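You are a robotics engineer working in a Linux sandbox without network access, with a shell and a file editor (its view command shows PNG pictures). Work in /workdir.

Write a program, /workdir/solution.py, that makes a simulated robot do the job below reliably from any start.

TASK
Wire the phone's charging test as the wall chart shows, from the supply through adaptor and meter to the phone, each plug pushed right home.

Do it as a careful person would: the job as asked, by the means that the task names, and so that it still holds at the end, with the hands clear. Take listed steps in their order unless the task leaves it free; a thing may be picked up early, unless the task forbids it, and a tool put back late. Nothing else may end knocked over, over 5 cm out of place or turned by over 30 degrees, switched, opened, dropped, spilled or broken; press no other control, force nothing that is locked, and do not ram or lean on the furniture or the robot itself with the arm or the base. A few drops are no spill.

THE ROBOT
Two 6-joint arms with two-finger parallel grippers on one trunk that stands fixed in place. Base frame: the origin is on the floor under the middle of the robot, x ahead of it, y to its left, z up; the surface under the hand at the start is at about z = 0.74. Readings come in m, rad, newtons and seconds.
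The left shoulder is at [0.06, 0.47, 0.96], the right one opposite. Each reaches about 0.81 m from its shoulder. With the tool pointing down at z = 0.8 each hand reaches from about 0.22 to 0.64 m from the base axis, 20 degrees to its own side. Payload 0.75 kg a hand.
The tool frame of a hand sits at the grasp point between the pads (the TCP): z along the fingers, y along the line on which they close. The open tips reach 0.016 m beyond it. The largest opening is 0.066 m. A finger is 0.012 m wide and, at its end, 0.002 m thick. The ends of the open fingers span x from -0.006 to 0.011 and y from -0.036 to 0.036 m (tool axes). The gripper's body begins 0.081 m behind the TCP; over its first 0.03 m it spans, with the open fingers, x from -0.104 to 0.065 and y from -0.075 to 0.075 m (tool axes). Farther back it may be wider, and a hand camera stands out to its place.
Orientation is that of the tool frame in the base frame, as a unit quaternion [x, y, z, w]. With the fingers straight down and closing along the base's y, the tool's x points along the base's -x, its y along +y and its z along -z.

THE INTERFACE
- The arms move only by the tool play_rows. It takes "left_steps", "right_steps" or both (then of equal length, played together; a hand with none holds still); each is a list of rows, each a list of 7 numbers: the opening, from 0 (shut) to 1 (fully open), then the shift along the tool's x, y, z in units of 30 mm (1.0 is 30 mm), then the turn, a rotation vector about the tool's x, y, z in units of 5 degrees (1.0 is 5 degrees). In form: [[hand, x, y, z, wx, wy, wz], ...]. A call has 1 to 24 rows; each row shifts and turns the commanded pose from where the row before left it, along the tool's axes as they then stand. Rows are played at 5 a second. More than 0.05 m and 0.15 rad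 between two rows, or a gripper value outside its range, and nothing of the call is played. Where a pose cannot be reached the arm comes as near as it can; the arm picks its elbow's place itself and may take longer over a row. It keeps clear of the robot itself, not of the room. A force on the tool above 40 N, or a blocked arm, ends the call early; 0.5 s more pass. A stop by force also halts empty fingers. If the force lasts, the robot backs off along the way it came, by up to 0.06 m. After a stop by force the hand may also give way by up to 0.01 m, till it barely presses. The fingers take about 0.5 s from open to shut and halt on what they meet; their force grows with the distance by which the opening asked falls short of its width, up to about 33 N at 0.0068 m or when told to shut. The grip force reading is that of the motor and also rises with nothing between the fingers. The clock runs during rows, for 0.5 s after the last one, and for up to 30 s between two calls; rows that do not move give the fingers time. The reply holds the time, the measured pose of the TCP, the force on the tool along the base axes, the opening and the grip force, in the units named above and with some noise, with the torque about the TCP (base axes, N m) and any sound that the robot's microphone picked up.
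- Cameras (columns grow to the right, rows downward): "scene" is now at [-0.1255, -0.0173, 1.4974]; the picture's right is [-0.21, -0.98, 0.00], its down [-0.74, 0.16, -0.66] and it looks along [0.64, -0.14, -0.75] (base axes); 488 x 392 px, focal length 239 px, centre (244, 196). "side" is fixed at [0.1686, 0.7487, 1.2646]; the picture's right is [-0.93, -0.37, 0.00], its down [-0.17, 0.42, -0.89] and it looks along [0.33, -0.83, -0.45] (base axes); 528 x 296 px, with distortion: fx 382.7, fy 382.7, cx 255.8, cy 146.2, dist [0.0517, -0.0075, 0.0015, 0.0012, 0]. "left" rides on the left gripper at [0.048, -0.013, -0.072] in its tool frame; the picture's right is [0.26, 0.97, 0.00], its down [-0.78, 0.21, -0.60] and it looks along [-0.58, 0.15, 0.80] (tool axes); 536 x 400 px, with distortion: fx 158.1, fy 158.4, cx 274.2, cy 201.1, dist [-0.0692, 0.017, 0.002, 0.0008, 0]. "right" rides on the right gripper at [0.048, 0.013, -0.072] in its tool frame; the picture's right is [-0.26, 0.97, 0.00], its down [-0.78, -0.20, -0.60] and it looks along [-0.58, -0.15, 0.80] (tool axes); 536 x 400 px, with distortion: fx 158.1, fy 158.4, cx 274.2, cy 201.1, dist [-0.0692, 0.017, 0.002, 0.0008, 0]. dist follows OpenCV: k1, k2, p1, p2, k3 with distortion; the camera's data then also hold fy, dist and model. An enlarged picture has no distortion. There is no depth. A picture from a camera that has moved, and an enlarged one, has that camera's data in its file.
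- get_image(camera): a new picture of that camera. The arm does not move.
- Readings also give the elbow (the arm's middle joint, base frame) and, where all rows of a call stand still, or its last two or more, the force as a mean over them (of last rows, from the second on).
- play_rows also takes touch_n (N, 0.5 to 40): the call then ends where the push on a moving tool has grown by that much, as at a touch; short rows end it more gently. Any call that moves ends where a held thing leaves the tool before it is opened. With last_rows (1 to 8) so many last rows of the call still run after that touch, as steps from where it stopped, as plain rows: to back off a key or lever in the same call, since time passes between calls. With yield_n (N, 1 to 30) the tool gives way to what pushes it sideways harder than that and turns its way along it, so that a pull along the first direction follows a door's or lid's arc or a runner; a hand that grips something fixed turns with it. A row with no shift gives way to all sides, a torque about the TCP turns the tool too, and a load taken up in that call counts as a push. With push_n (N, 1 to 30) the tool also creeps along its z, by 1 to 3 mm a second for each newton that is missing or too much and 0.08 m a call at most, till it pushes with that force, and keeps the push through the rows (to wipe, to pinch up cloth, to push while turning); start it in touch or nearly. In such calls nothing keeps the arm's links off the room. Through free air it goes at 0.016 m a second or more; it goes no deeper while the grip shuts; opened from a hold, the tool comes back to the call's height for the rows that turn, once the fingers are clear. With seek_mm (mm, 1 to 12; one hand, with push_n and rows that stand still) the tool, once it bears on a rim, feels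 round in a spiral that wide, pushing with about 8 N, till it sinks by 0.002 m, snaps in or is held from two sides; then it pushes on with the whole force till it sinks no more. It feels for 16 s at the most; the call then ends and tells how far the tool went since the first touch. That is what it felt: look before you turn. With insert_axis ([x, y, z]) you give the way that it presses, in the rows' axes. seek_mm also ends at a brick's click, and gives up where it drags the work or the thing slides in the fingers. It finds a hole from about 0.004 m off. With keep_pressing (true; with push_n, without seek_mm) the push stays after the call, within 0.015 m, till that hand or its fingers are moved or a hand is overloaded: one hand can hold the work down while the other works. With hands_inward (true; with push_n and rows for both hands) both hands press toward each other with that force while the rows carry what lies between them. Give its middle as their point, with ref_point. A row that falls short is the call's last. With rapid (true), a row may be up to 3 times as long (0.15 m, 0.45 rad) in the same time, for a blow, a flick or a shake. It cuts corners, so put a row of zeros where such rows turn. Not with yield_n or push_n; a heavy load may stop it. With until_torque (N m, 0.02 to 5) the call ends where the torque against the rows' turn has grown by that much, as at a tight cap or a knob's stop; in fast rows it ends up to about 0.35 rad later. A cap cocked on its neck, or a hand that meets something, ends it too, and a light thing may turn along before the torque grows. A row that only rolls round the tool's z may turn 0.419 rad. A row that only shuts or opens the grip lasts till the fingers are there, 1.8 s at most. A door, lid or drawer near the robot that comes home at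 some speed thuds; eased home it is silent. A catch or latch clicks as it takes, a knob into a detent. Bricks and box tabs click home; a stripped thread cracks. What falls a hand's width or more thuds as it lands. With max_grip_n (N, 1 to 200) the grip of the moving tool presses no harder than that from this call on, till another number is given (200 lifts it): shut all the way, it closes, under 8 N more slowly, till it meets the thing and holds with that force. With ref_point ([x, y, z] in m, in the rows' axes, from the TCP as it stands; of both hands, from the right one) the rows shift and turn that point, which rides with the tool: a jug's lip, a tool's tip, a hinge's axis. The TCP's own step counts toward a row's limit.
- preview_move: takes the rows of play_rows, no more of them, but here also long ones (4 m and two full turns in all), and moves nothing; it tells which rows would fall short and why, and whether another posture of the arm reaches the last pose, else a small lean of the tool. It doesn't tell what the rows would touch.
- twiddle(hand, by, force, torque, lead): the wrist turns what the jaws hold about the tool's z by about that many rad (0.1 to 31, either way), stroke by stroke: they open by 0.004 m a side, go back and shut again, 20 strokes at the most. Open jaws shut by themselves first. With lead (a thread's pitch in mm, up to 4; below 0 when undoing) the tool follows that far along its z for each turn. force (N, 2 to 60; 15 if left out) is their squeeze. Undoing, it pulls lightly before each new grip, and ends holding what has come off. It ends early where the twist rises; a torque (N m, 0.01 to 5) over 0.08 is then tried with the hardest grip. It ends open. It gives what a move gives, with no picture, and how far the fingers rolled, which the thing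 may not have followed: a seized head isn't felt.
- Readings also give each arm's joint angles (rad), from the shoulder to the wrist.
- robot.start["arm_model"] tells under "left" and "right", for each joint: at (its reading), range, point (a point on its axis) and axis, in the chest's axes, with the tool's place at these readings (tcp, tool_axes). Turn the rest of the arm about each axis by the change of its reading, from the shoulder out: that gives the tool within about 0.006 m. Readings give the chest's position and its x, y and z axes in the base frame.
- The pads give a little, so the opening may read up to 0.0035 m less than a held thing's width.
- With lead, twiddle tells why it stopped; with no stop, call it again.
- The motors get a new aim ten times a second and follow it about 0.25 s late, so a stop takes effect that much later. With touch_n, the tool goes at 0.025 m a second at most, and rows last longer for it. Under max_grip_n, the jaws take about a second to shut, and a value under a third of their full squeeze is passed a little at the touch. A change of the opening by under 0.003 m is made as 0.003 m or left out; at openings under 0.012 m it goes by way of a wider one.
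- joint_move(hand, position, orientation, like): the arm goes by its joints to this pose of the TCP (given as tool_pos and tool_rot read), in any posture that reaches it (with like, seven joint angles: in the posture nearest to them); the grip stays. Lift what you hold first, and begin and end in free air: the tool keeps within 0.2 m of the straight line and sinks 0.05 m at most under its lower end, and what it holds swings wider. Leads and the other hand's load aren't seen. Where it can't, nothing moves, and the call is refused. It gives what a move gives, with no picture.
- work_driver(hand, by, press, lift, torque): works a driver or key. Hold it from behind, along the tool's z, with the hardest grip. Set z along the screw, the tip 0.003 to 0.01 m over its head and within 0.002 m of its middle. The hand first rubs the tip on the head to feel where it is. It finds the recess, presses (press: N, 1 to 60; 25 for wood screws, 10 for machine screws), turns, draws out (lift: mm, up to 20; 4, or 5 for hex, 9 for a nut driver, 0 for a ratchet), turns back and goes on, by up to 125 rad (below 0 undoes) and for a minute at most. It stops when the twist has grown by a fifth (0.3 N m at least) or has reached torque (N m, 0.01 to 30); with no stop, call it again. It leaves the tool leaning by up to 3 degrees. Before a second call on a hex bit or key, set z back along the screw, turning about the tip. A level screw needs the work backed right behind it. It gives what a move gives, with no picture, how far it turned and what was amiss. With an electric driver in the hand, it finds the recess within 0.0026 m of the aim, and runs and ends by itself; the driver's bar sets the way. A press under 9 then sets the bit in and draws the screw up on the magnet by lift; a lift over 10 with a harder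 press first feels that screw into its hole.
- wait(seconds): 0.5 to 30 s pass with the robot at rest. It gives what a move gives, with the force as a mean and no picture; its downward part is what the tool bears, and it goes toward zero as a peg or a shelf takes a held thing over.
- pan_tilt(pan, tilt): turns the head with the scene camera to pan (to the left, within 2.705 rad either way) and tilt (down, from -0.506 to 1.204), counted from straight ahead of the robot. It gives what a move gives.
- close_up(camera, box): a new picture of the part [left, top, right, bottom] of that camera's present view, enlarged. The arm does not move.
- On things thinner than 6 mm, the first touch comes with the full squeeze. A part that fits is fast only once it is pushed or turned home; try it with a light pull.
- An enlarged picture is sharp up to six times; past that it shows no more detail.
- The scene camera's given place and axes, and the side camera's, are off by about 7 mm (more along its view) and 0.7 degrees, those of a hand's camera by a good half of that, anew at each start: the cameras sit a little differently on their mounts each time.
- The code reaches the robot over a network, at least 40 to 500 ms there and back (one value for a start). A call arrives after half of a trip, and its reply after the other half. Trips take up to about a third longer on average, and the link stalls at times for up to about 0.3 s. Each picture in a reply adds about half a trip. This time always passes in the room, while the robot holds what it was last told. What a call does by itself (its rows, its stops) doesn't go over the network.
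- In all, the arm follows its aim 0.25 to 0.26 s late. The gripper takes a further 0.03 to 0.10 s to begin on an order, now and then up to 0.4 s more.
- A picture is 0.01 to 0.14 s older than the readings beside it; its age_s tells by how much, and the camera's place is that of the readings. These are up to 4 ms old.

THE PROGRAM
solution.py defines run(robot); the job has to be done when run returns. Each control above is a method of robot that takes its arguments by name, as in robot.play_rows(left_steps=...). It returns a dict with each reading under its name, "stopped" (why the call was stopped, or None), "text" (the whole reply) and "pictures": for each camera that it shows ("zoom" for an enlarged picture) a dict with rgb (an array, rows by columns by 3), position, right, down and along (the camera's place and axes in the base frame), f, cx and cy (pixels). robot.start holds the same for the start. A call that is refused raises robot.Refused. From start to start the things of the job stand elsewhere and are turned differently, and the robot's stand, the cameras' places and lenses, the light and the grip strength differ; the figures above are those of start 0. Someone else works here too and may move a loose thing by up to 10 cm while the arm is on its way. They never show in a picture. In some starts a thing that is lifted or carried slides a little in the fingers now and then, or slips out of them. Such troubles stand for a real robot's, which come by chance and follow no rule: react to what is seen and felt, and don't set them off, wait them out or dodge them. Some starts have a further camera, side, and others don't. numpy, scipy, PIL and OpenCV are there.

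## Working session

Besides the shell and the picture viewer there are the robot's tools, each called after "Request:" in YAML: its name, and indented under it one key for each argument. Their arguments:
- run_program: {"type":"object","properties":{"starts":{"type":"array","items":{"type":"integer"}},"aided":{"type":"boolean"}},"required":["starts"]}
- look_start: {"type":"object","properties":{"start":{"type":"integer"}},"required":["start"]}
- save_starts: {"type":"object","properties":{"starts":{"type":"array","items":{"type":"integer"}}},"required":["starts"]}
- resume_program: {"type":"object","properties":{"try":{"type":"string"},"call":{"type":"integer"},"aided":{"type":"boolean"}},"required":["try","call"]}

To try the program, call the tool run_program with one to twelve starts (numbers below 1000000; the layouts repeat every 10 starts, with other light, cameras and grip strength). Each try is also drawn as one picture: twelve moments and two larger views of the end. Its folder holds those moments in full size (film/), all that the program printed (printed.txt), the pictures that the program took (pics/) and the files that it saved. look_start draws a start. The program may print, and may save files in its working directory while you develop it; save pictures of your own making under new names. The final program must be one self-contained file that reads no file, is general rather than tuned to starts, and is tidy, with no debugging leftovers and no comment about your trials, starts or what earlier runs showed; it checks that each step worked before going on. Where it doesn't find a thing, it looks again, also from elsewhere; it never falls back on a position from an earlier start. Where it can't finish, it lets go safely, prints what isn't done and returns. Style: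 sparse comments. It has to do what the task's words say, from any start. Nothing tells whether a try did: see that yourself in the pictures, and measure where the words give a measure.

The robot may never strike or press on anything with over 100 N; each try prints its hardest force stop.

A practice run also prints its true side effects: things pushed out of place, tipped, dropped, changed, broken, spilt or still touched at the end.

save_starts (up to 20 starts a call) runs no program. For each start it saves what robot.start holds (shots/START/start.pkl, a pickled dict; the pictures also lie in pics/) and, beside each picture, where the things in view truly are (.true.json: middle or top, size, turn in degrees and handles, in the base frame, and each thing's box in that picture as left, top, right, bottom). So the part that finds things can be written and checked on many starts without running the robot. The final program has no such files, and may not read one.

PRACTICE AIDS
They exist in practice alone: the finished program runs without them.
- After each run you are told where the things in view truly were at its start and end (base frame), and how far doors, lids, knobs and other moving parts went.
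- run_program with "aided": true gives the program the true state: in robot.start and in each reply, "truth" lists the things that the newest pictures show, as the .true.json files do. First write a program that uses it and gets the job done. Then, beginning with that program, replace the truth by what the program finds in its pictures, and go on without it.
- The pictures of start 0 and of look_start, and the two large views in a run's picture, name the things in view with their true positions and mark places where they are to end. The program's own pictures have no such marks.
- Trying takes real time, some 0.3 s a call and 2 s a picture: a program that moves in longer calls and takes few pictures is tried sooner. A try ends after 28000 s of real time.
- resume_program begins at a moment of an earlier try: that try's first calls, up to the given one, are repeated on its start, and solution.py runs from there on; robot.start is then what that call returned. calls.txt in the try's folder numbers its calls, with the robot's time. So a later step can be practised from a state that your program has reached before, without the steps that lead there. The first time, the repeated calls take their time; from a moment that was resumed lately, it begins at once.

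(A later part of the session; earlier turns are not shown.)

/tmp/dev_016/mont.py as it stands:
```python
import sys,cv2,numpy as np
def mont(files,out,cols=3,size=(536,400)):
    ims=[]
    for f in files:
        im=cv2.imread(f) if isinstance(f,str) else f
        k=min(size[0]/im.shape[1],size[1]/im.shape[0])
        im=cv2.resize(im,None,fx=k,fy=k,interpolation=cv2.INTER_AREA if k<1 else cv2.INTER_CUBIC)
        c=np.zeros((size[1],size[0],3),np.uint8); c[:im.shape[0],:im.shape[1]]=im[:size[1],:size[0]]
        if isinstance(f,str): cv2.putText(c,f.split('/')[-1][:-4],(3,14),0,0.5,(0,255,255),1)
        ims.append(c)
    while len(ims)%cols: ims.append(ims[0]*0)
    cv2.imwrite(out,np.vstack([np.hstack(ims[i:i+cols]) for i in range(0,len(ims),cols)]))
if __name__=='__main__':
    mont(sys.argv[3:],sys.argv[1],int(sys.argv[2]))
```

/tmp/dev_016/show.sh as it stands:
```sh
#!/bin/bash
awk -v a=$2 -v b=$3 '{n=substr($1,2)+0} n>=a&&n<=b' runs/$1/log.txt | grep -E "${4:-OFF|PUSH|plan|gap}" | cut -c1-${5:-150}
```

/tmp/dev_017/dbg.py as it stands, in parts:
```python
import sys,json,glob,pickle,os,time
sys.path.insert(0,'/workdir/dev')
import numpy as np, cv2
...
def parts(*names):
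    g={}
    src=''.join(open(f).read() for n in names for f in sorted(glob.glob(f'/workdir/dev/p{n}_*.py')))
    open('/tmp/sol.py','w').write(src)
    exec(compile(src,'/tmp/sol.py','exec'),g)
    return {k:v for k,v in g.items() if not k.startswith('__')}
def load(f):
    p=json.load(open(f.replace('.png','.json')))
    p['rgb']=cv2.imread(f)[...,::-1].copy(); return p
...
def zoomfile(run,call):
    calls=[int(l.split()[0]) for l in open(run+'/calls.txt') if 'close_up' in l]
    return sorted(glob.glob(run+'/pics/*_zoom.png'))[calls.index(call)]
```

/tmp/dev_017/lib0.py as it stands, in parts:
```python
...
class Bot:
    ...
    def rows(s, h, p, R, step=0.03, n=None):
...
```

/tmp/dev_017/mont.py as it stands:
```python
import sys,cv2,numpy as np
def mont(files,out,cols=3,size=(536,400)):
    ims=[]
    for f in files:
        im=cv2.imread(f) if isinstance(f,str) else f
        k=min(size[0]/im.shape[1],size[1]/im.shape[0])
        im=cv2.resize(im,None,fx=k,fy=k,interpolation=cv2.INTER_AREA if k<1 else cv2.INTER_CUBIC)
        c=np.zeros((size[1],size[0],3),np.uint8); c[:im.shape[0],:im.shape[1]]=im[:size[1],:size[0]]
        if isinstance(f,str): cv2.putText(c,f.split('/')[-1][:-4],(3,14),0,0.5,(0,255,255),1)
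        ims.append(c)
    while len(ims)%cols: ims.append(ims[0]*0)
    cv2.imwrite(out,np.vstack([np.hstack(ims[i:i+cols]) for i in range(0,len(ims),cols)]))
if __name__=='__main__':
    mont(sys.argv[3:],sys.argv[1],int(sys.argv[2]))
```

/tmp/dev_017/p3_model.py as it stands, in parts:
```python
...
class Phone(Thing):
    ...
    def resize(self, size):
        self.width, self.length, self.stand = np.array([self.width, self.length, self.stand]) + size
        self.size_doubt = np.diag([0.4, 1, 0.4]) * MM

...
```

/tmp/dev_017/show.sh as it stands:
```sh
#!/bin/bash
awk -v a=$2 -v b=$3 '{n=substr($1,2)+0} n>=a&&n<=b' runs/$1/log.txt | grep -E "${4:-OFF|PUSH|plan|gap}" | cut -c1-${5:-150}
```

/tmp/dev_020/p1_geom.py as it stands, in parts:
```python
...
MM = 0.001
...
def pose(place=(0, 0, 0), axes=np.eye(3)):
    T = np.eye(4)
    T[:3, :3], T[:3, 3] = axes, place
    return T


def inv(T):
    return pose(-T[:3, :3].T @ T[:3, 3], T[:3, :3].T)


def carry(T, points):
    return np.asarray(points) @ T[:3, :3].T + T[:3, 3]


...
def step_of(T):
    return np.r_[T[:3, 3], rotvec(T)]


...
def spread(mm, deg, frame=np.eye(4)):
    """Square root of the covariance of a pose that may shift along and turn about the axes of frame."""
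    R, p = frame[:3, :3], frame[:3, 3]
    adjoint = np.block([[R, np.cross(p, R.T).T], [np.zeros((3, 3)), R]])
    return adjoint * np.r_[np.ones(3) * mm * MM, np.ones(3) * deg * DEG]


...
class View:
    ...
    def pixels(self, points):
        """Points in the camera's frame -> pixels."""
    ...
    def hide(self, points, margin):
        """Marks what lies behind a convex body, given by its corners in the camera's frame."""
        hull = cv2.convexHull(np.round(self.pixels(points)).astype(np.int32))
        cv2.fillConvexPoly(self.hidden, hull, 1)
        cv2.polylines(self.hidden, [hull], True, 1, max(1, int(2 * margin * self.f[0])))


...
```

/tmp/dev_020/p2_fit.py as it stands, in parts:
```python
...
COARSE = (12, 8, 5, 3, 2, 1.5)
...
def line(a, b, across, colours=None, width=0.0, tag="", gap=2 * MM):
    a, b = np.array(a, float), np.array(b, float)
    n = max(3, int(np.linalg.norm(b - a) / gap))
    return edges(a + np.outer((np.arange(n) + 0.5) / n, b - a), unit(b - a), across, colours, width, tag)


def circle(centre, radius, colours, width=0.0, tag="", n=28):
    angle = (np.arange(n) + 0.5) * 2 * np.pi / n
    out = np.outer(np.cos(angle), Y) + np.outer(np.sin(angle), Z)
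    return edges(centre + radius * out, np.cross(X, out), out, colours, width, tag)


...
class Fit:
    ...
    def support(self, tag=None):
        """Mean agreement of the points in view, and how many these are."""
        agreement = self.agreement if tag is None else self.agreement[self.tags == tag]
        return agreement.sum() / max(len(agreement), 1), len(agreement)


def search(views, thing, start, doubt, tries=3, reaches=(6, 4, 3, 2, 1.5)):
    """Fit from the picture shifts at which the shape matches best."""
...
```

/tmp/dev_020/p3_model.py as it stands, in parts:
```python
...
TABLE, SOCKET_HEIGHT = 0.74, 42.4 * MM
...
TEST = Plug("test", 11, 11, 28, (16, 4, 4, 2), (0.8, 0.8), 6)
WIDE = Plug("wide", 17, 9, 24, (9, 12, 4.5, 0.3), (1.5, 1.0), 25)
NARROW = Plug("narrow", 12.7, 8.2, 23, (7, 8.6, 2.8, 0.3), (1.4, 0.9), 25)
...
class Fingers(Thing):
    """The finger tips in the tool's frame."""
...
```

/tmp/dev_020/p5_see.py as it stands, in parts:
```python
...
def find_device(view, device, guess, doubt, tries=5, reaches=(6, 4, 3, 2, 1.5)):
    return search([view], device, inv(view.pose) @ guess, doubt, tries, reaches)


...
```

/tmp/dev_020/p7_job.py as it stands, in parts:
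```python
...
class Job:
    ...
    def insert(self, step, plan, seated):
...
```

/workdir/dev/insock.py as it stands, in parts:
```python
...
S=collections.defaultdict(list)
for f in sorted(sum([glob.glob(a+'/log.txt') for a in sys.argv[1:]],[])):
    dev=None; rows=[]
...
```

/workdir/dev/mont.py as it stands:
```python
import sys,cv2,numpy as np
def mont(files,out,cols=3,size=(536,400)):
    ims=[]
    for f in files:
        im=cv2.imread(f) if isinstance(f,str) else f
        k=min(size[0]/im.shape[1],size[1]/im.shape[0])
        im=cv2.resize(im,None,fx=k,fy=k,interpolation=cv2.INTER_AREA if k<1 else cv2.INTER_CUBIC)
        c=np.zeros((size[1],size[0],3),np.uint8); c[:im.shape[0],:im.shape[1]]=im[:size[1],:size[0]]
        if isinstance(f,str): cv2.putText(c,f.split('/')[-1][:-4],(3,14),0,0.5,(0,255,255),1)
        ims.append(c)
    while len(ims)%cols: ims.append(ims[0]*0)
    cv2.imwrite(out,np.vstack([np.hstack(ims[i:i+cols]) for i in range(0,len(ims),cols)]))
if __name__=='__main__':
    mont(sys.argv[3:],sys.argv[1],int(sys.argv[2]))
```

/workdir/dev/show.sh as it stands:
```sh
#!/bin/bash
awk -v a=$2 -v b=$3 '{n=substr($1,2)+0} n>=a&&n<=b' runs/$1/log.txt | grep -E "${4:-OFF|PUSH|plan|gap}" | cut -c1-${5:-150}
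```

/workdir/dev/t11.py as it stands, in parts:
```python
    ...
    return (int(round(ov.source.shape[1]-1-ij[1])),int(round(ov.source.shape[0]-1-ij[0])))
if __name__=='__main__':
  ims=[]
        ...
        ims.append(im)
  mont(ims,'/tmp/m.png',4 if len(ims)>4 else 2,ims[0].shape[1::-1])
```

```bash
cd /workdir; cat > dev/ph.py <<'E'
import sys; sys.path.insert(0,'/workdir/dev')
from dbg import *
globals().update(parts(1,2,3,4,5,6,7))
ims=[]
for run in sys.argv[2:]:
    L=[l for l in pickle.load(open(run+'/looks.pkl','rb')) if l['device']=='phone']
    for l in (L[0],L[1],L[3]):
        v=View(load(zoomfile(run,l['n'])))
        im=v.rgb[...,::-1]
        T=inv(l['pose']@l['mount'])@l['place']
        u=v.pixels(carry(T,SOCKET_HEIGHT*Z)); s=v.f[0]*0.022/carry(T,SOCKET_HEIGHT*Z)[2]
        k=400/(2*s)
        M=np.array([[1,0,-(u[0]-s)],[0,1,-(u[1]-0.6*s)]])*k
        c=cv2.warpAffine(np.ascontiguousarray(im),M,(400,240),flags=cv2.INTER_CUBIC)
        c=(255*(c/255.)**0.6).astype(np.uint8)
        for p in [(0.9,-10,46.4),(0.9,10,46.4),(0,-5.07,44.5),(0,5.07,44.5),(0,-5.07,40.3),(0,5.07,40.3)]:
            w=M@np.r_[v.pixels(carry(T,MM*np.array(p))),1]; cv2.circle(c,(int(w[0]),int(w[1])),1,(0,0,255),-1)
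        cv2.putText(c,run[-7:]+' %d'%l['n'],(3,14),0,0.5,(0,255,255),1)
        ims.append(c)
mont(ims,'/tmp/m.png',int(sys.argv[1]),(400,240))
E
python3 dev/ph.py 3 runs/020_start17 runs/020_start15 runs/021_start16 runs/021_start20 runs/021_start22
```

```text
(no output)
```

View /tmp/m.png

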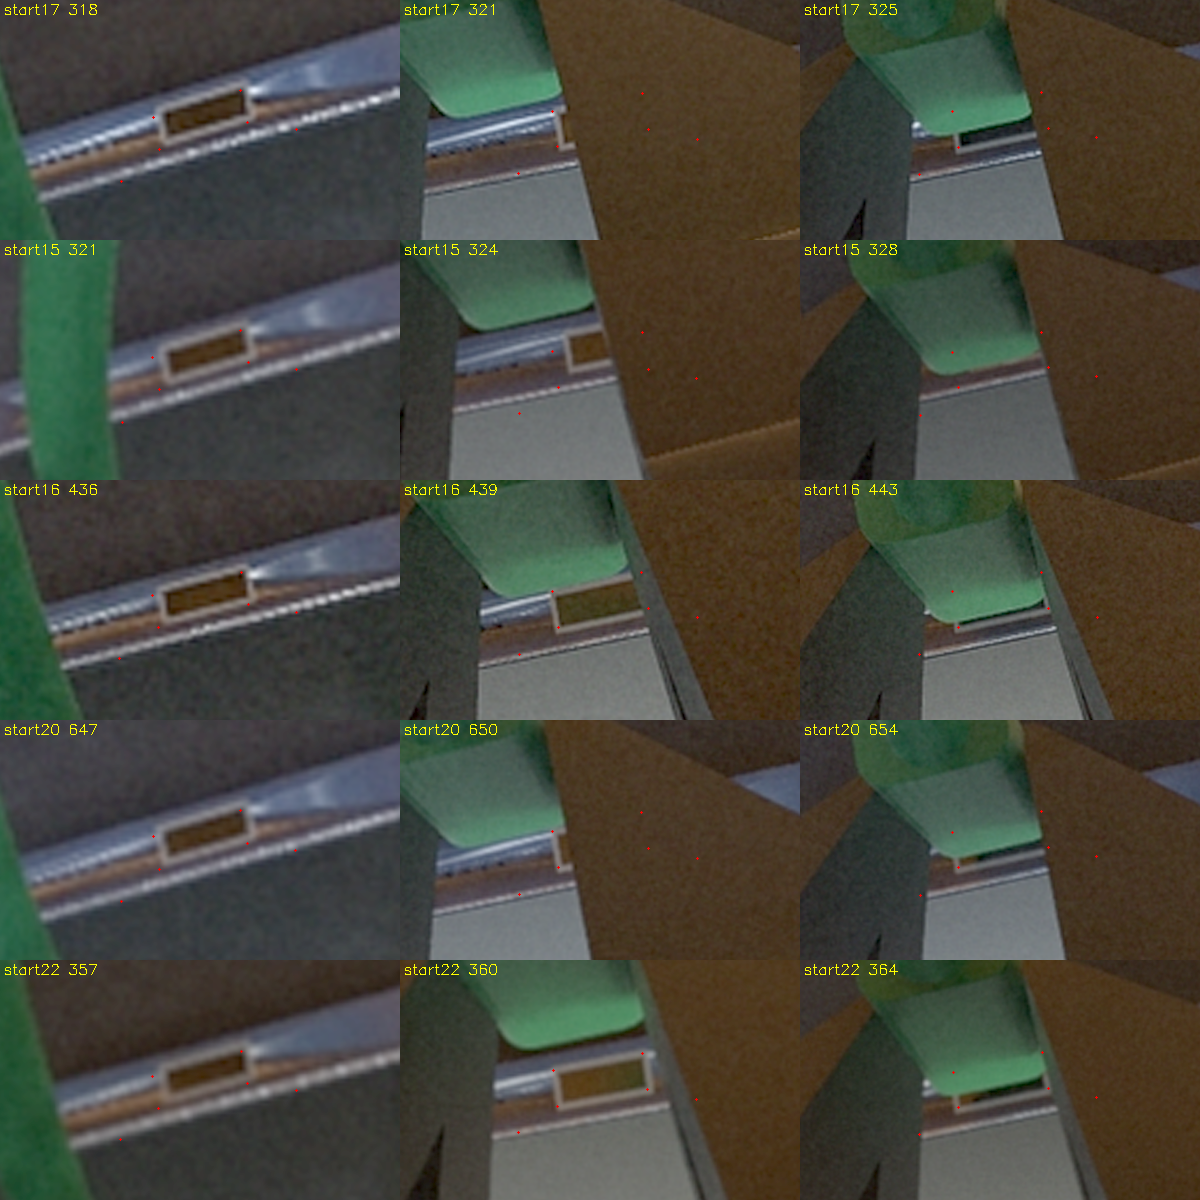

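```bash
cd /workdir; cat > dev/t20.py <<'E'
import sys; sys.path.insert(0,'/workdir/dev')
from dbg import *
G=parts(1,2,3,4,5,6,7); globals().update(G)
from multiprocessing import Pool
def attempts(run,name):
    L=pickle.load(open(run+'/looks.pkl','rb')); out=[]
    for l in L:
        if l['device']!=name: continue
        if not out or l['n']-out[-1][-1]['n']>8: out.append([])
        out[-1].append(l)
    return out
KIND=dict(test=TEST,wide=WIDE,narrow=NARROW)
def prep(run,l):
    v=View(load(zoomfile(run,l['n']))); v.pose=l['pose']@l['mount']; p=KIND[l['kind']]
    for body in Fingers(l['gap']).bodies: v.hide(carry(inv(l['mount']),body),0.006)
    for part in (p.body,p.sleeve,p.cord,p.metal): v.hide(carry(inv(l['mount'])@l['seen'],part.corners),0.004)
    return v
class Phone2(Phone):
    def __init__(s,**k):
        super().__init__(); s.gx=1.2; s.light=True; s.gap=1; s.__dict__.update(k)
    def edges(s,T):
        e=super().edges(T)
        if s.light:
            e=e+line(MM*np.array([s.gx,-24,46.4]),MM*np.array([s.gx,24,46.4]),X,((55,45,45),(115,115,112)),0,'screen',s.gap*MM)
        return e
def replay(a):
    run,att,devs=a; res=[]
    views=[prep(run,l) for l in att]
    for dev in devs:
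        place=att[0]['place']; mouth=pose(dev.sockets[att[0]['label']]); rows=[]
        for k,(l,v) in enumerate(zip(att,views)):
            mm,deg=(6,3) if k==0 else (3,1.5) if k==1 else (1.2,0.5) if k<4 else (1.2,0.3)
            fit=find_device(v,dev,place,spread(mm,deg,mouth),3,COARSE[1:])
            place=v.pose@fit.pose
            off=step_of(inv(place@mouth)@l['pose']@l['held']@pose(KIND[l['kind']].pin*X))
            rows.append(np.r_[off[:3]/MM,fit.support()[0],fit.support('screen')[0],fit.support('glass')[0],fit.support('IN')[0]])
        res.append(np.array(rows))
    return run,res
if __name__=='__main__':
    np.set_printoptions(precision=1,suppress=True,linewidth=220)
    devs=eval(sys.argv[1])
    jobs=[(r,a,devs) for r in sorted(glob.glob('runs/019_*')+glob.glob('runs/02[01]_*')) for a in attempts(r,'phone') if a[-1]['snapped'] and 'seen' in a[0]]
    with Pool(2) as p: R=p.map(replay,jobs)
    for run,res in R: print(run[-11:],*[str(r[-1,:3])+' %.2f %.1f %.1f'%tuple(r[1:,3:6].mean(0)) for r in res],sep=' | ')
    np.set_printoptions(precision=2)
    for k in range(len(devs)):
        A=np.array([res[k][-1,:3] for _,res in R]); print(k,A.mean(0),A.std(0))
E
time python3 dev/t20.py "[Phone2(light=False),Phone2(),Phone2(gx=1.6),Phone2(gx=0.8),Phone2(stand=0.0597)]"
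```

```text
Traceback (most recent call last):
  File "/workdir/dev/t20.py", line 42, in <module>
    jobs=[(r,a,devs) for r in sorted(glob.glob('runs/019_*')+glob.glob('runs/02[01]_*')) for a in attempts(r,'phone') if a[-1]['snapped'] and 'seen' in a[0]]
                                                                                                  ~~~~~~~~^^^^^^^^^^^
  File "/workdir/dev/t20.py", line 6, in attempts
    L=pickle.load(open(run+'/looks.pkl','rb')); out=[]
                  ~~~~^^^^^^^^^^^^^^^^^^^^^^^
FileNotFoundError: [Errno 2] No such file or directory: 'runs/019_start12/looks.pkl'

real	0m0.463s
user	0m0.574s
sys	0m0.052s
```

```bash
cd /workdir; sed -i "s/glob.glob('runs\/019_\*')+//" dev/t20.py; time python3 dev/t20.py "[Phone2(light=False),Phone2(),Phone2(gx=1.6),Phone2(gx=0.8),Phone2(stand=0.0597)]"
```

```text
020_start14 | [ 6.  -0.2  1.8] 0.79 0.0 0.1 | [ 6.  -0.2  1.8] 0.78 0.8 0.0 | [ 6.  -0.2  1.8] 0.77 0.8 0.0 | [ 6.  -0.2  1.8] 0.79 0.8 0.0 | [ 6.5 -0.2  1.3] 0.77 0.8 0.0
020_start15 | [ 7.4 -0.6  0. ] 0.82 0.0 0.1 | [ 7.7 -0.6  0.2] 0.82 0.9 0.0 | [ 7.9 -0.7  0.3] 0.81 0.9 0.0 | [ 7.5 -0.6  0.1] 0.83 0.9 0.0 | [ 8.3 -0.6 -0.3] 0.82 0.8 0.0
020_start17 | [6.4 0.6 2.2] 0.75 0.0 0.1 | [6.9 0.8 2.2] 0.76 0.9 0.0 | [7.2 0.9 2.4] 0.75 0.9 0.0 | [6.6 0.7 2.2] 0.77 0.9 0.0 | [7.5 0.8 1.6] 0.75 0.9 0.0
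020_start19 | [7.2 0.2 0.6] 0.70 0.0 0.2 | [7.3 0.3 0.6] 0.71 0.9 0.0 | [7.4 0.3 0.7] 0.69 0.9 0.0 | [7.3 0.3 0.6] 0.72 1.0 0.0 | [8.  0.2 0.2] 0.71 0.9 0.0
021_start16 | [ 7.  -0.1  0.7] 0.74 0.0 0.5 | [ 7.6 -0.   0.9] 0.73 1.0 0.0 | [ 7.7 -0.   1. ] 0.72 1.0 0.0 | [ 7.4 -0.   0.8] 0.75 1.0 0.0 | [ 8.2 -0.   0.5] 0.73 0.9 0.0
021_start18 | [ 6.4 -0.2  0.4] 0.59 0.0 0.1 | [ 6.4 -0.2  0.4] 0.61 0.8 0.0 | [ 6.4 -0.2  0.4] 0.60 0.7 0.0 | [ 6.4 -0.2  0.4] 0.61 0.7 0.0 | [ 6.8 -0.3  0.2] 0.61 0.7 0.0
021_start20 | [6.9 0.3 0.6] 0.82 0.0 0.1 | [7.  0.4 0.6] 0.81 0.7 0.0 | [7.  0.3 0.6] 0.80 0.7 0.0 | [7.  0.3 0.6] 0.82 0.7 0.0 | [7.5 0.1 0.1] 0.81 0.6 0.0
021_start21 | [7.3 0.9 0.4] 0.64 0.0 0.1 | [7.  0.3 0.7] 0.73 0.9 0.0 | [7.  0.4 0.7] 0.70 0.9 0.0 | [7.  0.3 0.7] 0.74 1.0 0.0 | [7.5 0.3 0.4] 0.73 0.9 0.0
021_start22 | [6.4 0.3 1.5] 0.66 0.0 0.1 | [6.4 0.3 1.6] 0.67 0.9 0.0 | [6.4 0.3 1.6] 0.65 0.9 0.0 | [6.4 0.3 1.5] 0.68 1.0 0.0 | [6.9 0.3 1.1] 0.66 0.8 0.0
021_start23 | [6.7 0.4 0.5] 0.81 0.0 0.6 | [7.5 0.4 1. ] 0.77 0.9 0.0 | [7.6 0.4 1.1] 0.76 1.0 0.0 | [7.3 0.4 0.9] 0.79 0.9 0.0 | [8.1 0.4 0.6] 0.77 0.8 0.0
0 [6.77 0.15 0.86] [0.42 0.42 0.66]
1 [6.98 0.14 1.  ] [0.53 0.39 0.63]
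2 [7.06 0.15 1.05] [0.6  0.41 0.64]
3 [6.9  0.13 0.96] [0.47 0.36 0.62]
4 [7.54 0.09 0.58] [0.59 0.39 0.57]
real	0m18.686s
user	0m33.021s
sys	0m0.448s
```

```bash
cd /workdir; dev/show.sh 021_start23 178 350 'plan|beside|SETB|TEXT|gap|settle|sight|=====' 200 | head -70; cd runs/021_start23; python3 ../../dev/mont.py /tmp/m.png 2 t0180.jpg t0206.jpg t0233.jpg t0251.jpg t0285.jpg t0306.jpg t0325.jpg t0339.jpg 2>&1 | tail -1; echo t0*.jpg
```

```text
[178] ===== white wide adaptor OUT
[180] beside red 60.2
[180] plan left shift-red-cord 1.25 [-1.00 0.00 0.00] 0 [0.79 0.82 1.35 0.06 0.92 0.68] [0.71 0.76 1.48 0.07 0.85 0.59] [0.421 0.095 0.742] -12 [0.430 0.139 0.742] -12
[184] #104 sight (0.841 80) [-3.1 -6.2 -4.6] [4.1 1.1 -6.4] [-0.350]
[187] #105 sight (0.778 80) [-5.5 2.1 17.0] [-0.0 0.3 3.9] [0.045]
[189] #106 sight (0.797 80) [0.30 -0.71 -2.63] [45.0 1.7 -3.5] [-0.80]
[190] settle 1.16 [-9.4 10.6 2.3]
[191] settle 0.442 [5.5 -5.6 8.9]
[192] settle 1.85 [2.1 -1.4 12.3]
[194] gap 2.2 [-6.0 7.9 0.2]
[197] settle 0.619 [3.3 -3.6 4.1]
[198] settle 0.38 [3.2 -2.1 4.3]
[199] settle 0.222 [3.1 -3.2 4.6]
[203] ===== white wide adaptor OUT
[206] beside red 69
[206] plan left shift-white-cord 1.99 [0.94 -0.00 0.34] 0 [0.84 0.67 1.75 -0.46 0.46 -1.98] [1.03 0.86 1.33 -0.39 0.72 -1.91] [0.432 0.127 0.742] -12 [0.406 0.011 0.742] -12
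[210] #110 sight (0.981 80) [-14.6 -5.7 24.5] [4.0 1.1 -9.6] [0.054]
[213] #111 sight (0.971 80) [0.47 1.89 1.44] [0.00 -0.11 1.23] [-0.118]
[214] settle 0.369 [-4.3 4.5 3.9]
[215] settle -0.299 [1.30 -2.40 3.50]
[216] settle -0.387 [-4.8 6.5 3.5]
[217] settle 0.315 [-3.5 3.5 4.2]
[218] settle 0.468 [-3.9 5.1 2.5]
[220] gap 2.6 [0.30 -1.10 0.40]
[223] settle 2.35 [7.0 13.9 4.8]
[227] TEXT (stopped in row 6 (left hand): the held thing left the tool; the commanded pose is now the measured one)
[230] ===== white wide adaptor OUT
[240] beside black 0.173
[240] plan left shift-white-wide 2.37 [-0.91 0.00 0.42] 45 [0.85 0.96 1.15 0.30 0.57 -0.50] [1.03 0.89 1.27 -0.52 0.81 1.51] [0.443 -0.032 0.744] -118 [0.422 0.026 0.744] 0.287
[244] #120 sight (0.762 125) [-21.6 19.9 10.9] [-50.5 23.4 6.5] []
[248] SETBACK out of the left hand's reach
[248] ===== white wide adaptor OUT
[258] plan left shift-white-cord 0.525 [0.94 -0.00 0.34] 0 [0.94 0.65 1.78 -0.54 0.55 -1.61] [0.97 0.87 1.31 -0.40 0.78 -1.77] [0.393 0.124 0.742] 0 [0.434 0.044 0.742] 0
[262] #128 sight (0.992 80) [-1.1 -0.5 11.7] [4.2 0.1 -5.6] [-2.45]
[265] #129 sight (0.975 80) [-0.17 2.02 -0.22] [0.0 -0.1 6.9] [-2.40]
[267] #130 sight (0.966 80) [0.11 -0.85 -0.21] [-0.00 -0.05 -2.88] [-2.44]
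[268] settle 0.4 [1.5 -3.4 3.7]
[269] settle -0.406 [-4.7 6.5 4.0]
[270] settle 1.98 [-5.7 7.7 8.7]
[272] gap 2.6 [4.5 -7.1 -0.4]
[275] settle 0.524 [1.90 -2.60 2.60]
[276] settle 1.16 [-3.3 5.9 3.5]
[277] settle 0.433 [-7.4 10.9 3.6]
[282] ===== white wide adaptor OUT
[285] beside black 2.53
[285] plan right shift-white-wide 2.53 [0.98 -0.00 -0.17] 0 [0.88 1.06 0.83 -0.09 1.09 0.49] [0.82 1.10 0.75 0.13 1.41 -2.35] [0.445 -0.015 0.744] -156 [0.433 -0.042 0.744] 0.287
[289] #134 sight (0.969 109) [1.9 -4.3 2.7] [43.5 13.7 -6.3] []
[292] #135 sight (0.874 128) [0.5 6.7 5.9] [19.6 2.1 -1.0] []
[294] #136 sight (0.884 128) [0.43 1.39 1.56] [19.8 0.5 -0.1] []
[295] settle -0.823 [-7.4 -13.0 6.1]
[297] gap 14.7 [3.7 6.1 0.2]
[299] TEXT (stopped in row 16 (right hand): the held thing left the tool; the commanded pose is now the measured one)
[303] SETBACK the right hand met something
[303] ===== white wide adaptor OUT
[306] beside black 4.44
[306] plan right shift-white-wide 4.2 [0.98 -0.00 -0.17] 0 [0.87 1.09 0.77 -0.03 1.10 0.19] [0.84 1.15 0.66 0.13 1.45 -2.33] [0.452 -0.012 0.744] -140 [0.432 -0.031 0.744] 0.287
[310] #140 sight (0.967 110) [0.1 -7.8 3.9] [72.6 24.4 -3.3] []
[313] #141 sight (0.853 125) [-2.2 13.1 4.3] [49.1 2.5 -0.7] []
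[315] #142 sight (0.863 127) [-0.57 1.29 0.36] [48.9 0.5 -0.2] []
[316] settle 0.949 [-4.8 -5.9 4.4]
[318] gap 8.3 [1.20 2.80 0.20]
[322] SETBACK the fingers have not closed on the wide plug
[322] ===== white wide adaptor OUT
[325] beside black 6.35
[325] plan right shift-white-wide 5.88 [0.98 -0.00 -0.17] -25 [0.88 1.11 0.73 -0.06 1.13 0.36] [0.88 1.08 0.80 0.14 1.37 -2.30] [0.457 -0.013 0.744] -124 [0.404 -0.023 0.744] 0.287
[329] #146 sight (0.948 122) [-1.4 -4.8 2.3] [84.5 15.5 -15.8] []
[332] #147 sight (0.585 125) [-5.9 10.5 6.9] [-30.0 1.4 -0.3] []
[336] SETBACK the wide plug is not where it was
[336] ===== white wide adaptor OUT
[339] beside black 6.33
t0018.jpg t0060.jpg t0100.jpg t0139.jpg t0180.jpg t0206.jpg t0233.jpg t0251.jpg t0285.jpg t0306.jpg t0325.jpg t0339.jpg t0353.jpg t0367.jpg t0381.jpg t0395.jpg t0408.jpg t0447.jpg t0492.jpg
```

View /tmp/m.png

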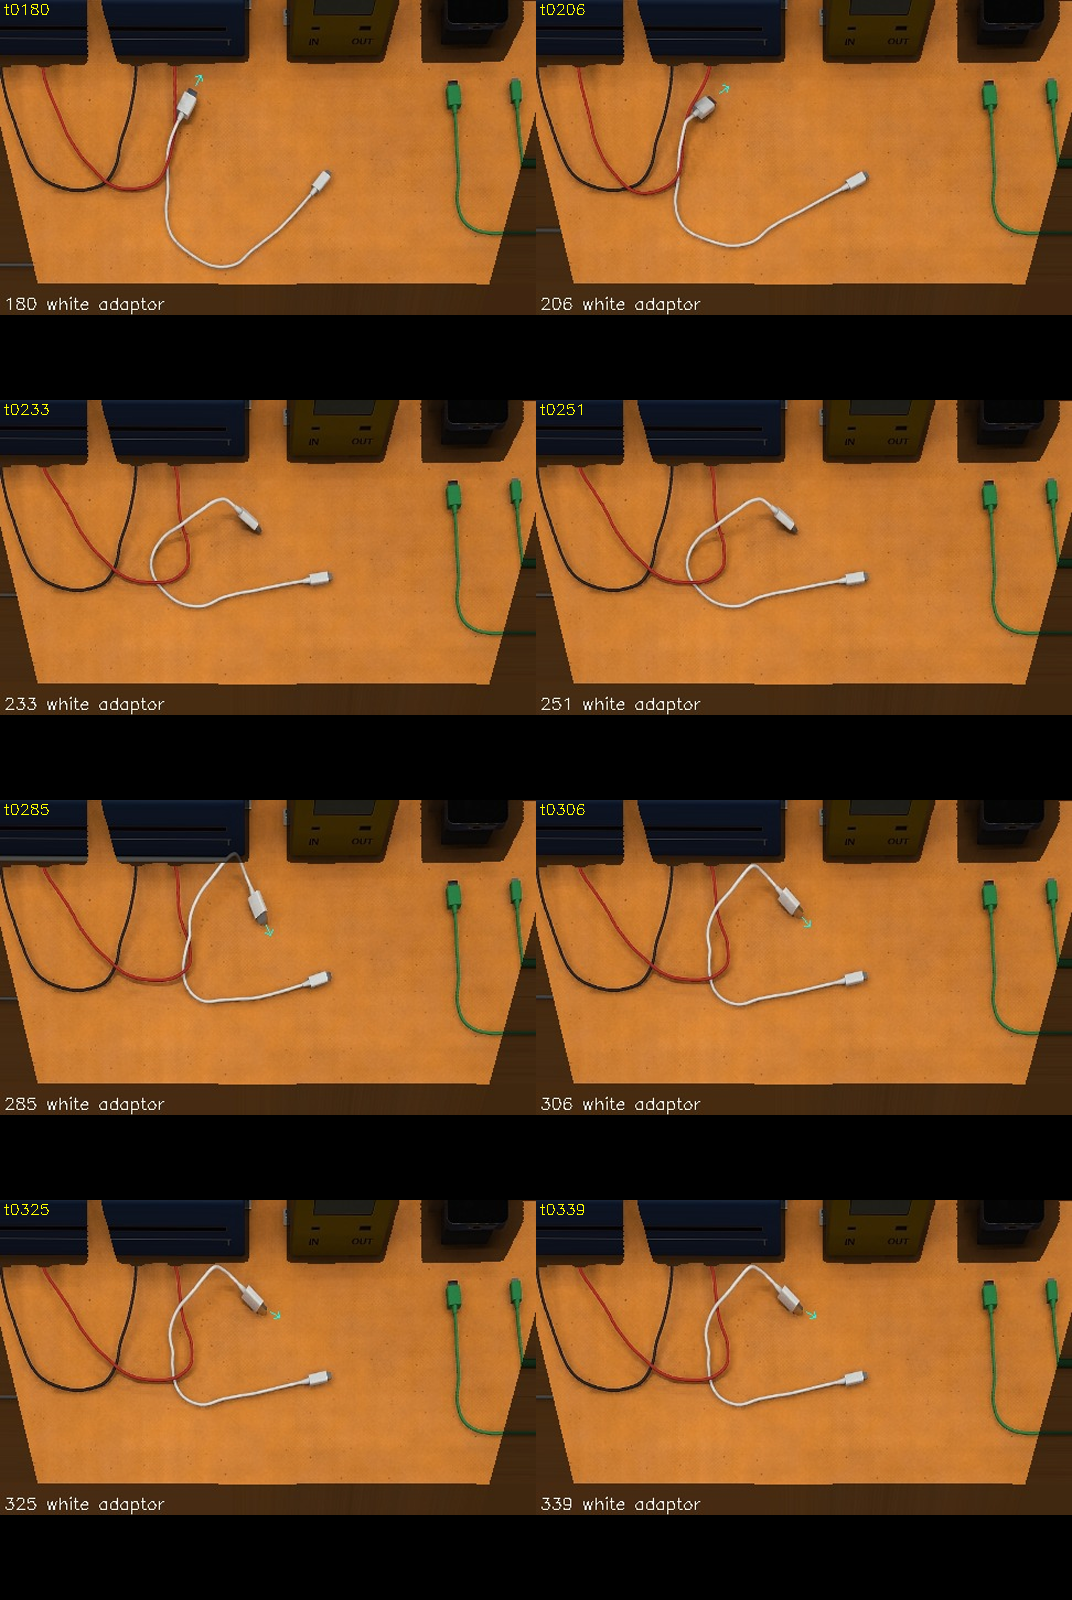

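```bash
cd /workdir; cat > dev/tops.py <<'E'
import sys,glob; sys.path.insert(0,'/workdir/dev')
from mont import mont
fs=[]
for a in sys.argv[1:]:
    run,lo,hi=a.split(':')
    fs+=[f for f in sorted(glob.glob('/workdir/runs/'+run+'/t0*.jpg')) if int(lo)<=int(f[-8:-4])<=int(hi)]
mont(fs,'/tmp/m.png',3,(440,260))
E
python3 dev/tops.py 021_start23:0:181 021_start20:320:460 021_start21:90:220
```

```text
(no output)
```

View /tmp/m.png

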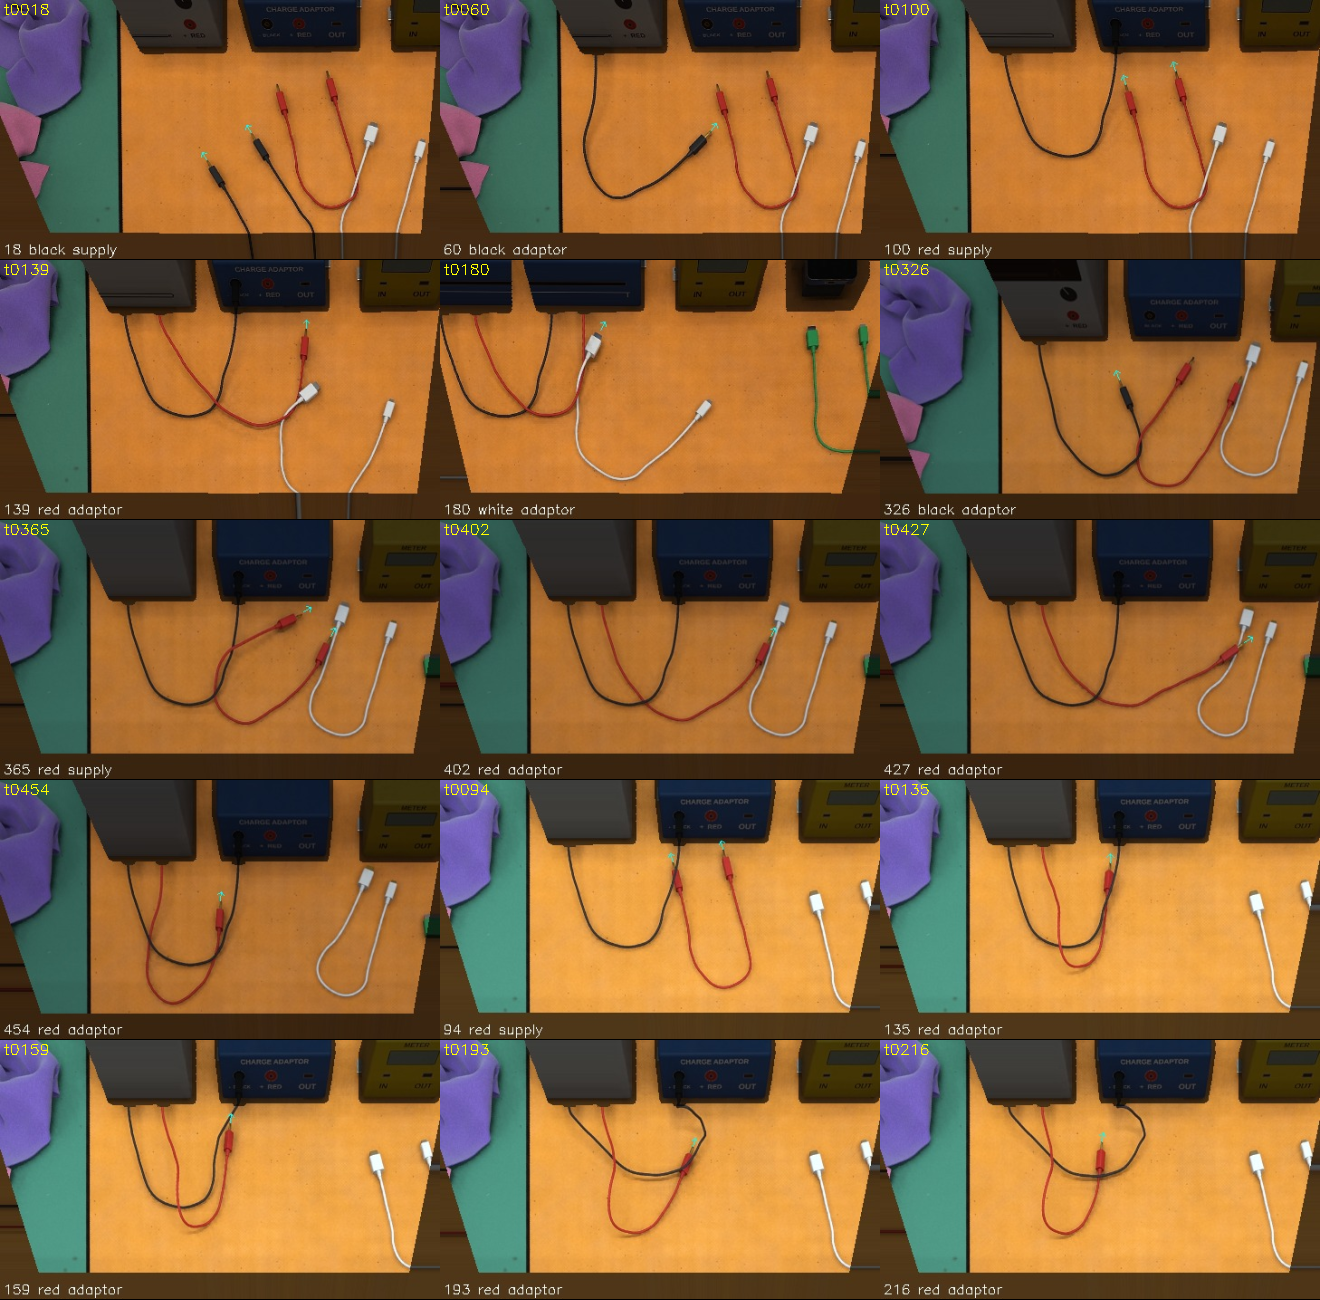

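```bash
cd /workdir; dev/show.sh 021_start16 210 228 'OFF|PUSH|TEXT|seated' 170; dev/show.sh 021_start16 330 346 'OFF|PUSH|TEXT|seated' 170; python3 - <<'E'
import pickle,numpy as np
np.set_printoptions(precision=1,suppress=True,linewidth=200)
for run,a,b in (('021_start16',338,346),('020_start19',200,209)):
    M=pickle.load(open('/workdir/runs/%s/moves.pkl'%run,'rb'))
    for m in M:
        if a<=m['n']<=b: print(m['n'],m['side'],m['tool_pos']*1000,m['command'][:3,3]*1000,m['wrist_force'],m['opening']*1000)
E
grep -E "^ *(33[89]|34[0-5]) " runs/021_start16/calls.txt | cut -c1-150
```

```text
[210] OFF [-4.1 0.4 0.4] [0.211 -0.035 0.075] [-5.0 4.7 4.8]
[212] OFF [-3.26 0.12 0.33] [0.032 0.088 -0.086] [-5.5 6.0 3.4]
[214] OFF [3.49 -0.03 0.22] [-0.018 -0.137 -0.113] [-8.3 4.7 2.2]
[215] PUSH 8
[216] OFF [5.8 -0.4 -0.3] [0.28 0.00 -1.09] [-10.0 2.6 0.3]
[217] PUSH 11
[218] OFF [9.7 -0.2 -0.2] [0.366 -0.074 -0.584] [-9.5 2.5 -1.9]
[219] PUSH 14
[220] OFF [12.0 -0.2 -0.4] [0.409 0.400 -0.561] [-15.2 4.2 0.5]
[221] TEXT (heard: snap)
[221] PUSH 17
[222] OFF [17.0 -0.3 -0.5] [0.506 0.284 -0.755] [-13.6 2.0 -2.2]
[228] #149 seated (0.828 129) 0.975 [-1.37 -0.24 0.01] (0.585 324)
[330] PUSH 8
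[331] OFF [0.49 -0.81 0.23] [0.12 -1.55 -0.11] [-20.7 13.9 7.6]
[334] OFF [0.86 -0.42 0.27] [0.151 -0.425 -0.382] [-13.1 9.4 4.7]
[335] PUSH 8
[336] OFF [4.7 0.2 1.2] [-0.21 -2.09 0.44] [-19.8 15.8 7.6]
[337] PUSH 11
[338] OFF [5.2 0.1 0.6] [0.33 -2.90 0.05] [-23.7 15.0 5.8]
[339] TEXT (heard: snap)
[339] PUSH 14
[340] OFF [8.0 0.1 0.8] [0.25 -3.10 -0.44] [-22.9 12.4 5.4]
[346] #220 seated (0.901 134) 0.989 [-2.13 -0.45 0.39] (0.478 324)
339 left [461.5  67.3 799.8] [499.6  87.2 819.6] [-22.9  12.4   5.4] 15.9
341 left [461.3  66.8 800.6] [465.3  62.5 814.9] [-0.5 -0.2 -0.2] 15.9
342 left [460.9  65.5 801. ] [465.3  62.5 814.9] [-0.3 -0.4 -0.2] 27.799999999999997
343 left [448.   66.3 825.5] [448.2  62.4 848.5] [  7.  -10.3  -6.9] 27.799999999999997
344 left [ 363.   595.9 1185.4] [ 363.8  596.2 1194.8] [-5.   0.6 -4.3] 27.799999999999997
345 left [ 354.7  702.6 1232.8] [ 354.3  703.7 1242.8] [-4.2 -3.6 -5.1] 27.799999999999997
200 left [503.8 129.  794.9] [532.1 145.6 810.9] [-22.    9.6   4.6] 16.0
202 left [508.2 129.  795.6] [539.9 151.1 813.8] [-24.7  11.6   4.3] 16.0
204 left [508.1 128.9 795.8] [512.9 125.8 809. ] [-1.  -0.5  0.2] 16.0
205 left [509.1 128.7 796.4] [512.9 125.8 809. ] [-1.6  2.9  0.1] 28.0
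206 left [494.  128.6 822.1] [495.3 125.2 841.4] [ 8.4 -7.9 -7.3] 28.0
207 left [ 378.8  630.  1219.3] [ 377.2  631.  1228.7] [-4.6 -2.2 -5.6] 28.0
208 left [ 367.   707.4 1260.3] [ 364.8  707.9 1270.3] [-5.4 -1.6 -5.3] 28.0
338 544.4 s close_up
339 545.7 s play_rows
340 545.8 s close_up
341 547.2 s play_rows
342 548.9 s play_rows
343 550.3 s play_rows
344 555.9 s play_rows
345 557.7 s play_rows
```

```bash
cd /workdir/runs/021_start16; ls -d */ *.txt *.json *.png 2>/dev/null | head; ls film | head -30; grep -n -i "plug" printed.txt | head -5
```

```text
calls.txt
film.png
film/
log.txt
pics/
printed.txt
00_0s.png
01_34s.png
02_62s.png
03_104s.png
04_149s.png
05_189s.png
06_268s.png
07_337s.png
08_467s.png
09_652s.png
10_723s.png
11_840s.png
1:black test plug into supply -: the test plug is not where it was
2:black test plug into supply -: the plug does not go in
3:green narrow plug into phone IN: the plug has shifted too far in the fingers
4:All eight plugs are home.
```

```bash
cd /workdir; cat > dev/seat.py <<'E'
import sys,re; sys.path.insert(0,'/workdir/dev')
from dbg import *
ims=[]
for run in sys.argv[1:]:
    run='/workdir/runs/'+run
    ls=[l for l in open(run+'/log.txt') if ' seated ' in l][-8:]
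    for l in ls[:5]:
        n=int(l[1:l.index(']')]); im=cv2.imread(zoomfile(run,n)); h,w=im.shape[:2]
        c=im[h//2-35:h//2+75,w//2-50:w//2+50]; c=(255*(c/255.)**0.6).astype(np.uint8)
        c=cv2.resize(c,None,fx=2.6,fy=2.6,interpolation=cv2.INTER_CUBIC); cv2.putText(c,run[-7:]+' '+re.search(r'\[(\S+) \S+ \S+\] \(',l).group(1),(3,14),0,0.5,(0,255,255),1); ims.append(c)
mont(ims,'/tmp/m.png',5,(260,286))
E
python3 dev/seat.py 021_start16 021_start20 020_start19
```

```text
(no output)
```

View /tmp/m.png

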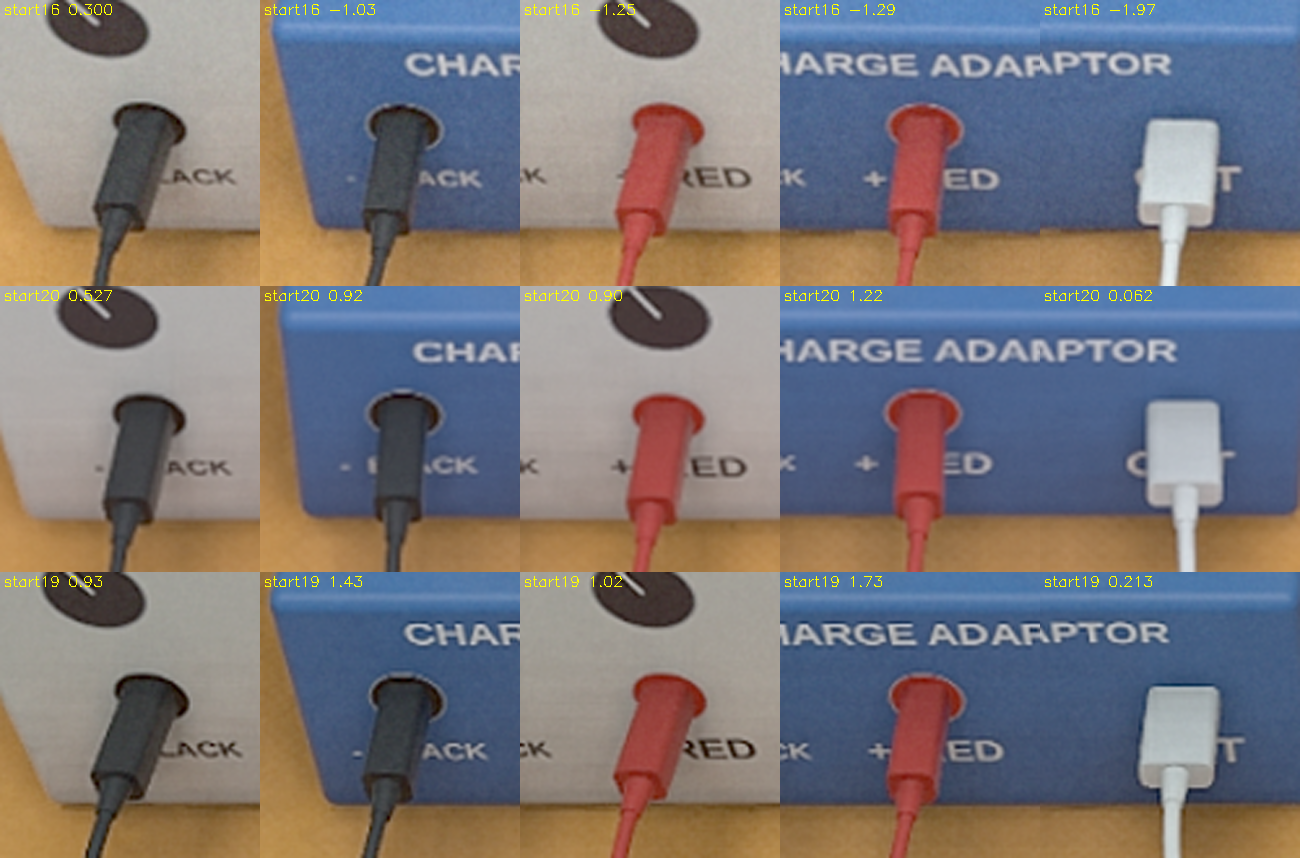

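```bash
cd /workdir; ls dev | tr '\n' ' '; grep -l resume dev/*.py | head; ls shots | tr '\n' ' '; grep -E "^ *(22[0-9]) " runs/021_start16/calls.txt | cut -c1-100; head -5 runs/021_start16/calls.txt
```

```text
adaptor.pkl an1.py an2.py an3.py an4.py ba.py build.sh dbg.py e1.py e2.py e3.py e4.py e5.py e6.py fba.py fba2.py insock.py lib0.py log.txt meter.pkl mont.py old_p2.txt old_p3.txt old_p6.txt p1_geom.py p2_fit.py p3_model.py p4_arm.py p5_see.py p6_hand.py p7_job.py p9_dbg.py pba.py ph.py phba.py phba2.py phone.pkl pushes.py seat.py show.sh sum.py supply.pkl t1.py t10.py t11.py t12.py t13.py t2.py t20.py t3.py t4.py t5.py t6.py t7.py t8.py t9.py tops.py util.py x1.py x2.py zs.py 0 1 10 11 12 13 14 15 16 17 18 19 2 3 4 5 6 7 8 9 220 355.0 s close_up
221 356.5 s play_rows
222 356.6 s close_up
223 358.1 s play_rows
224 359.7 s play_rows
225 361.2 s play_rows
226 366.9 s play_rows
227 368.5 s play_rows
228 368.7 s close_up
229 369.3 s close_up
1 1.8 s joint_move
2 4.1 s joint_move
3 5.4 s pan_tilt
4 5.5 s get_image
5 5.8 s close_up
```

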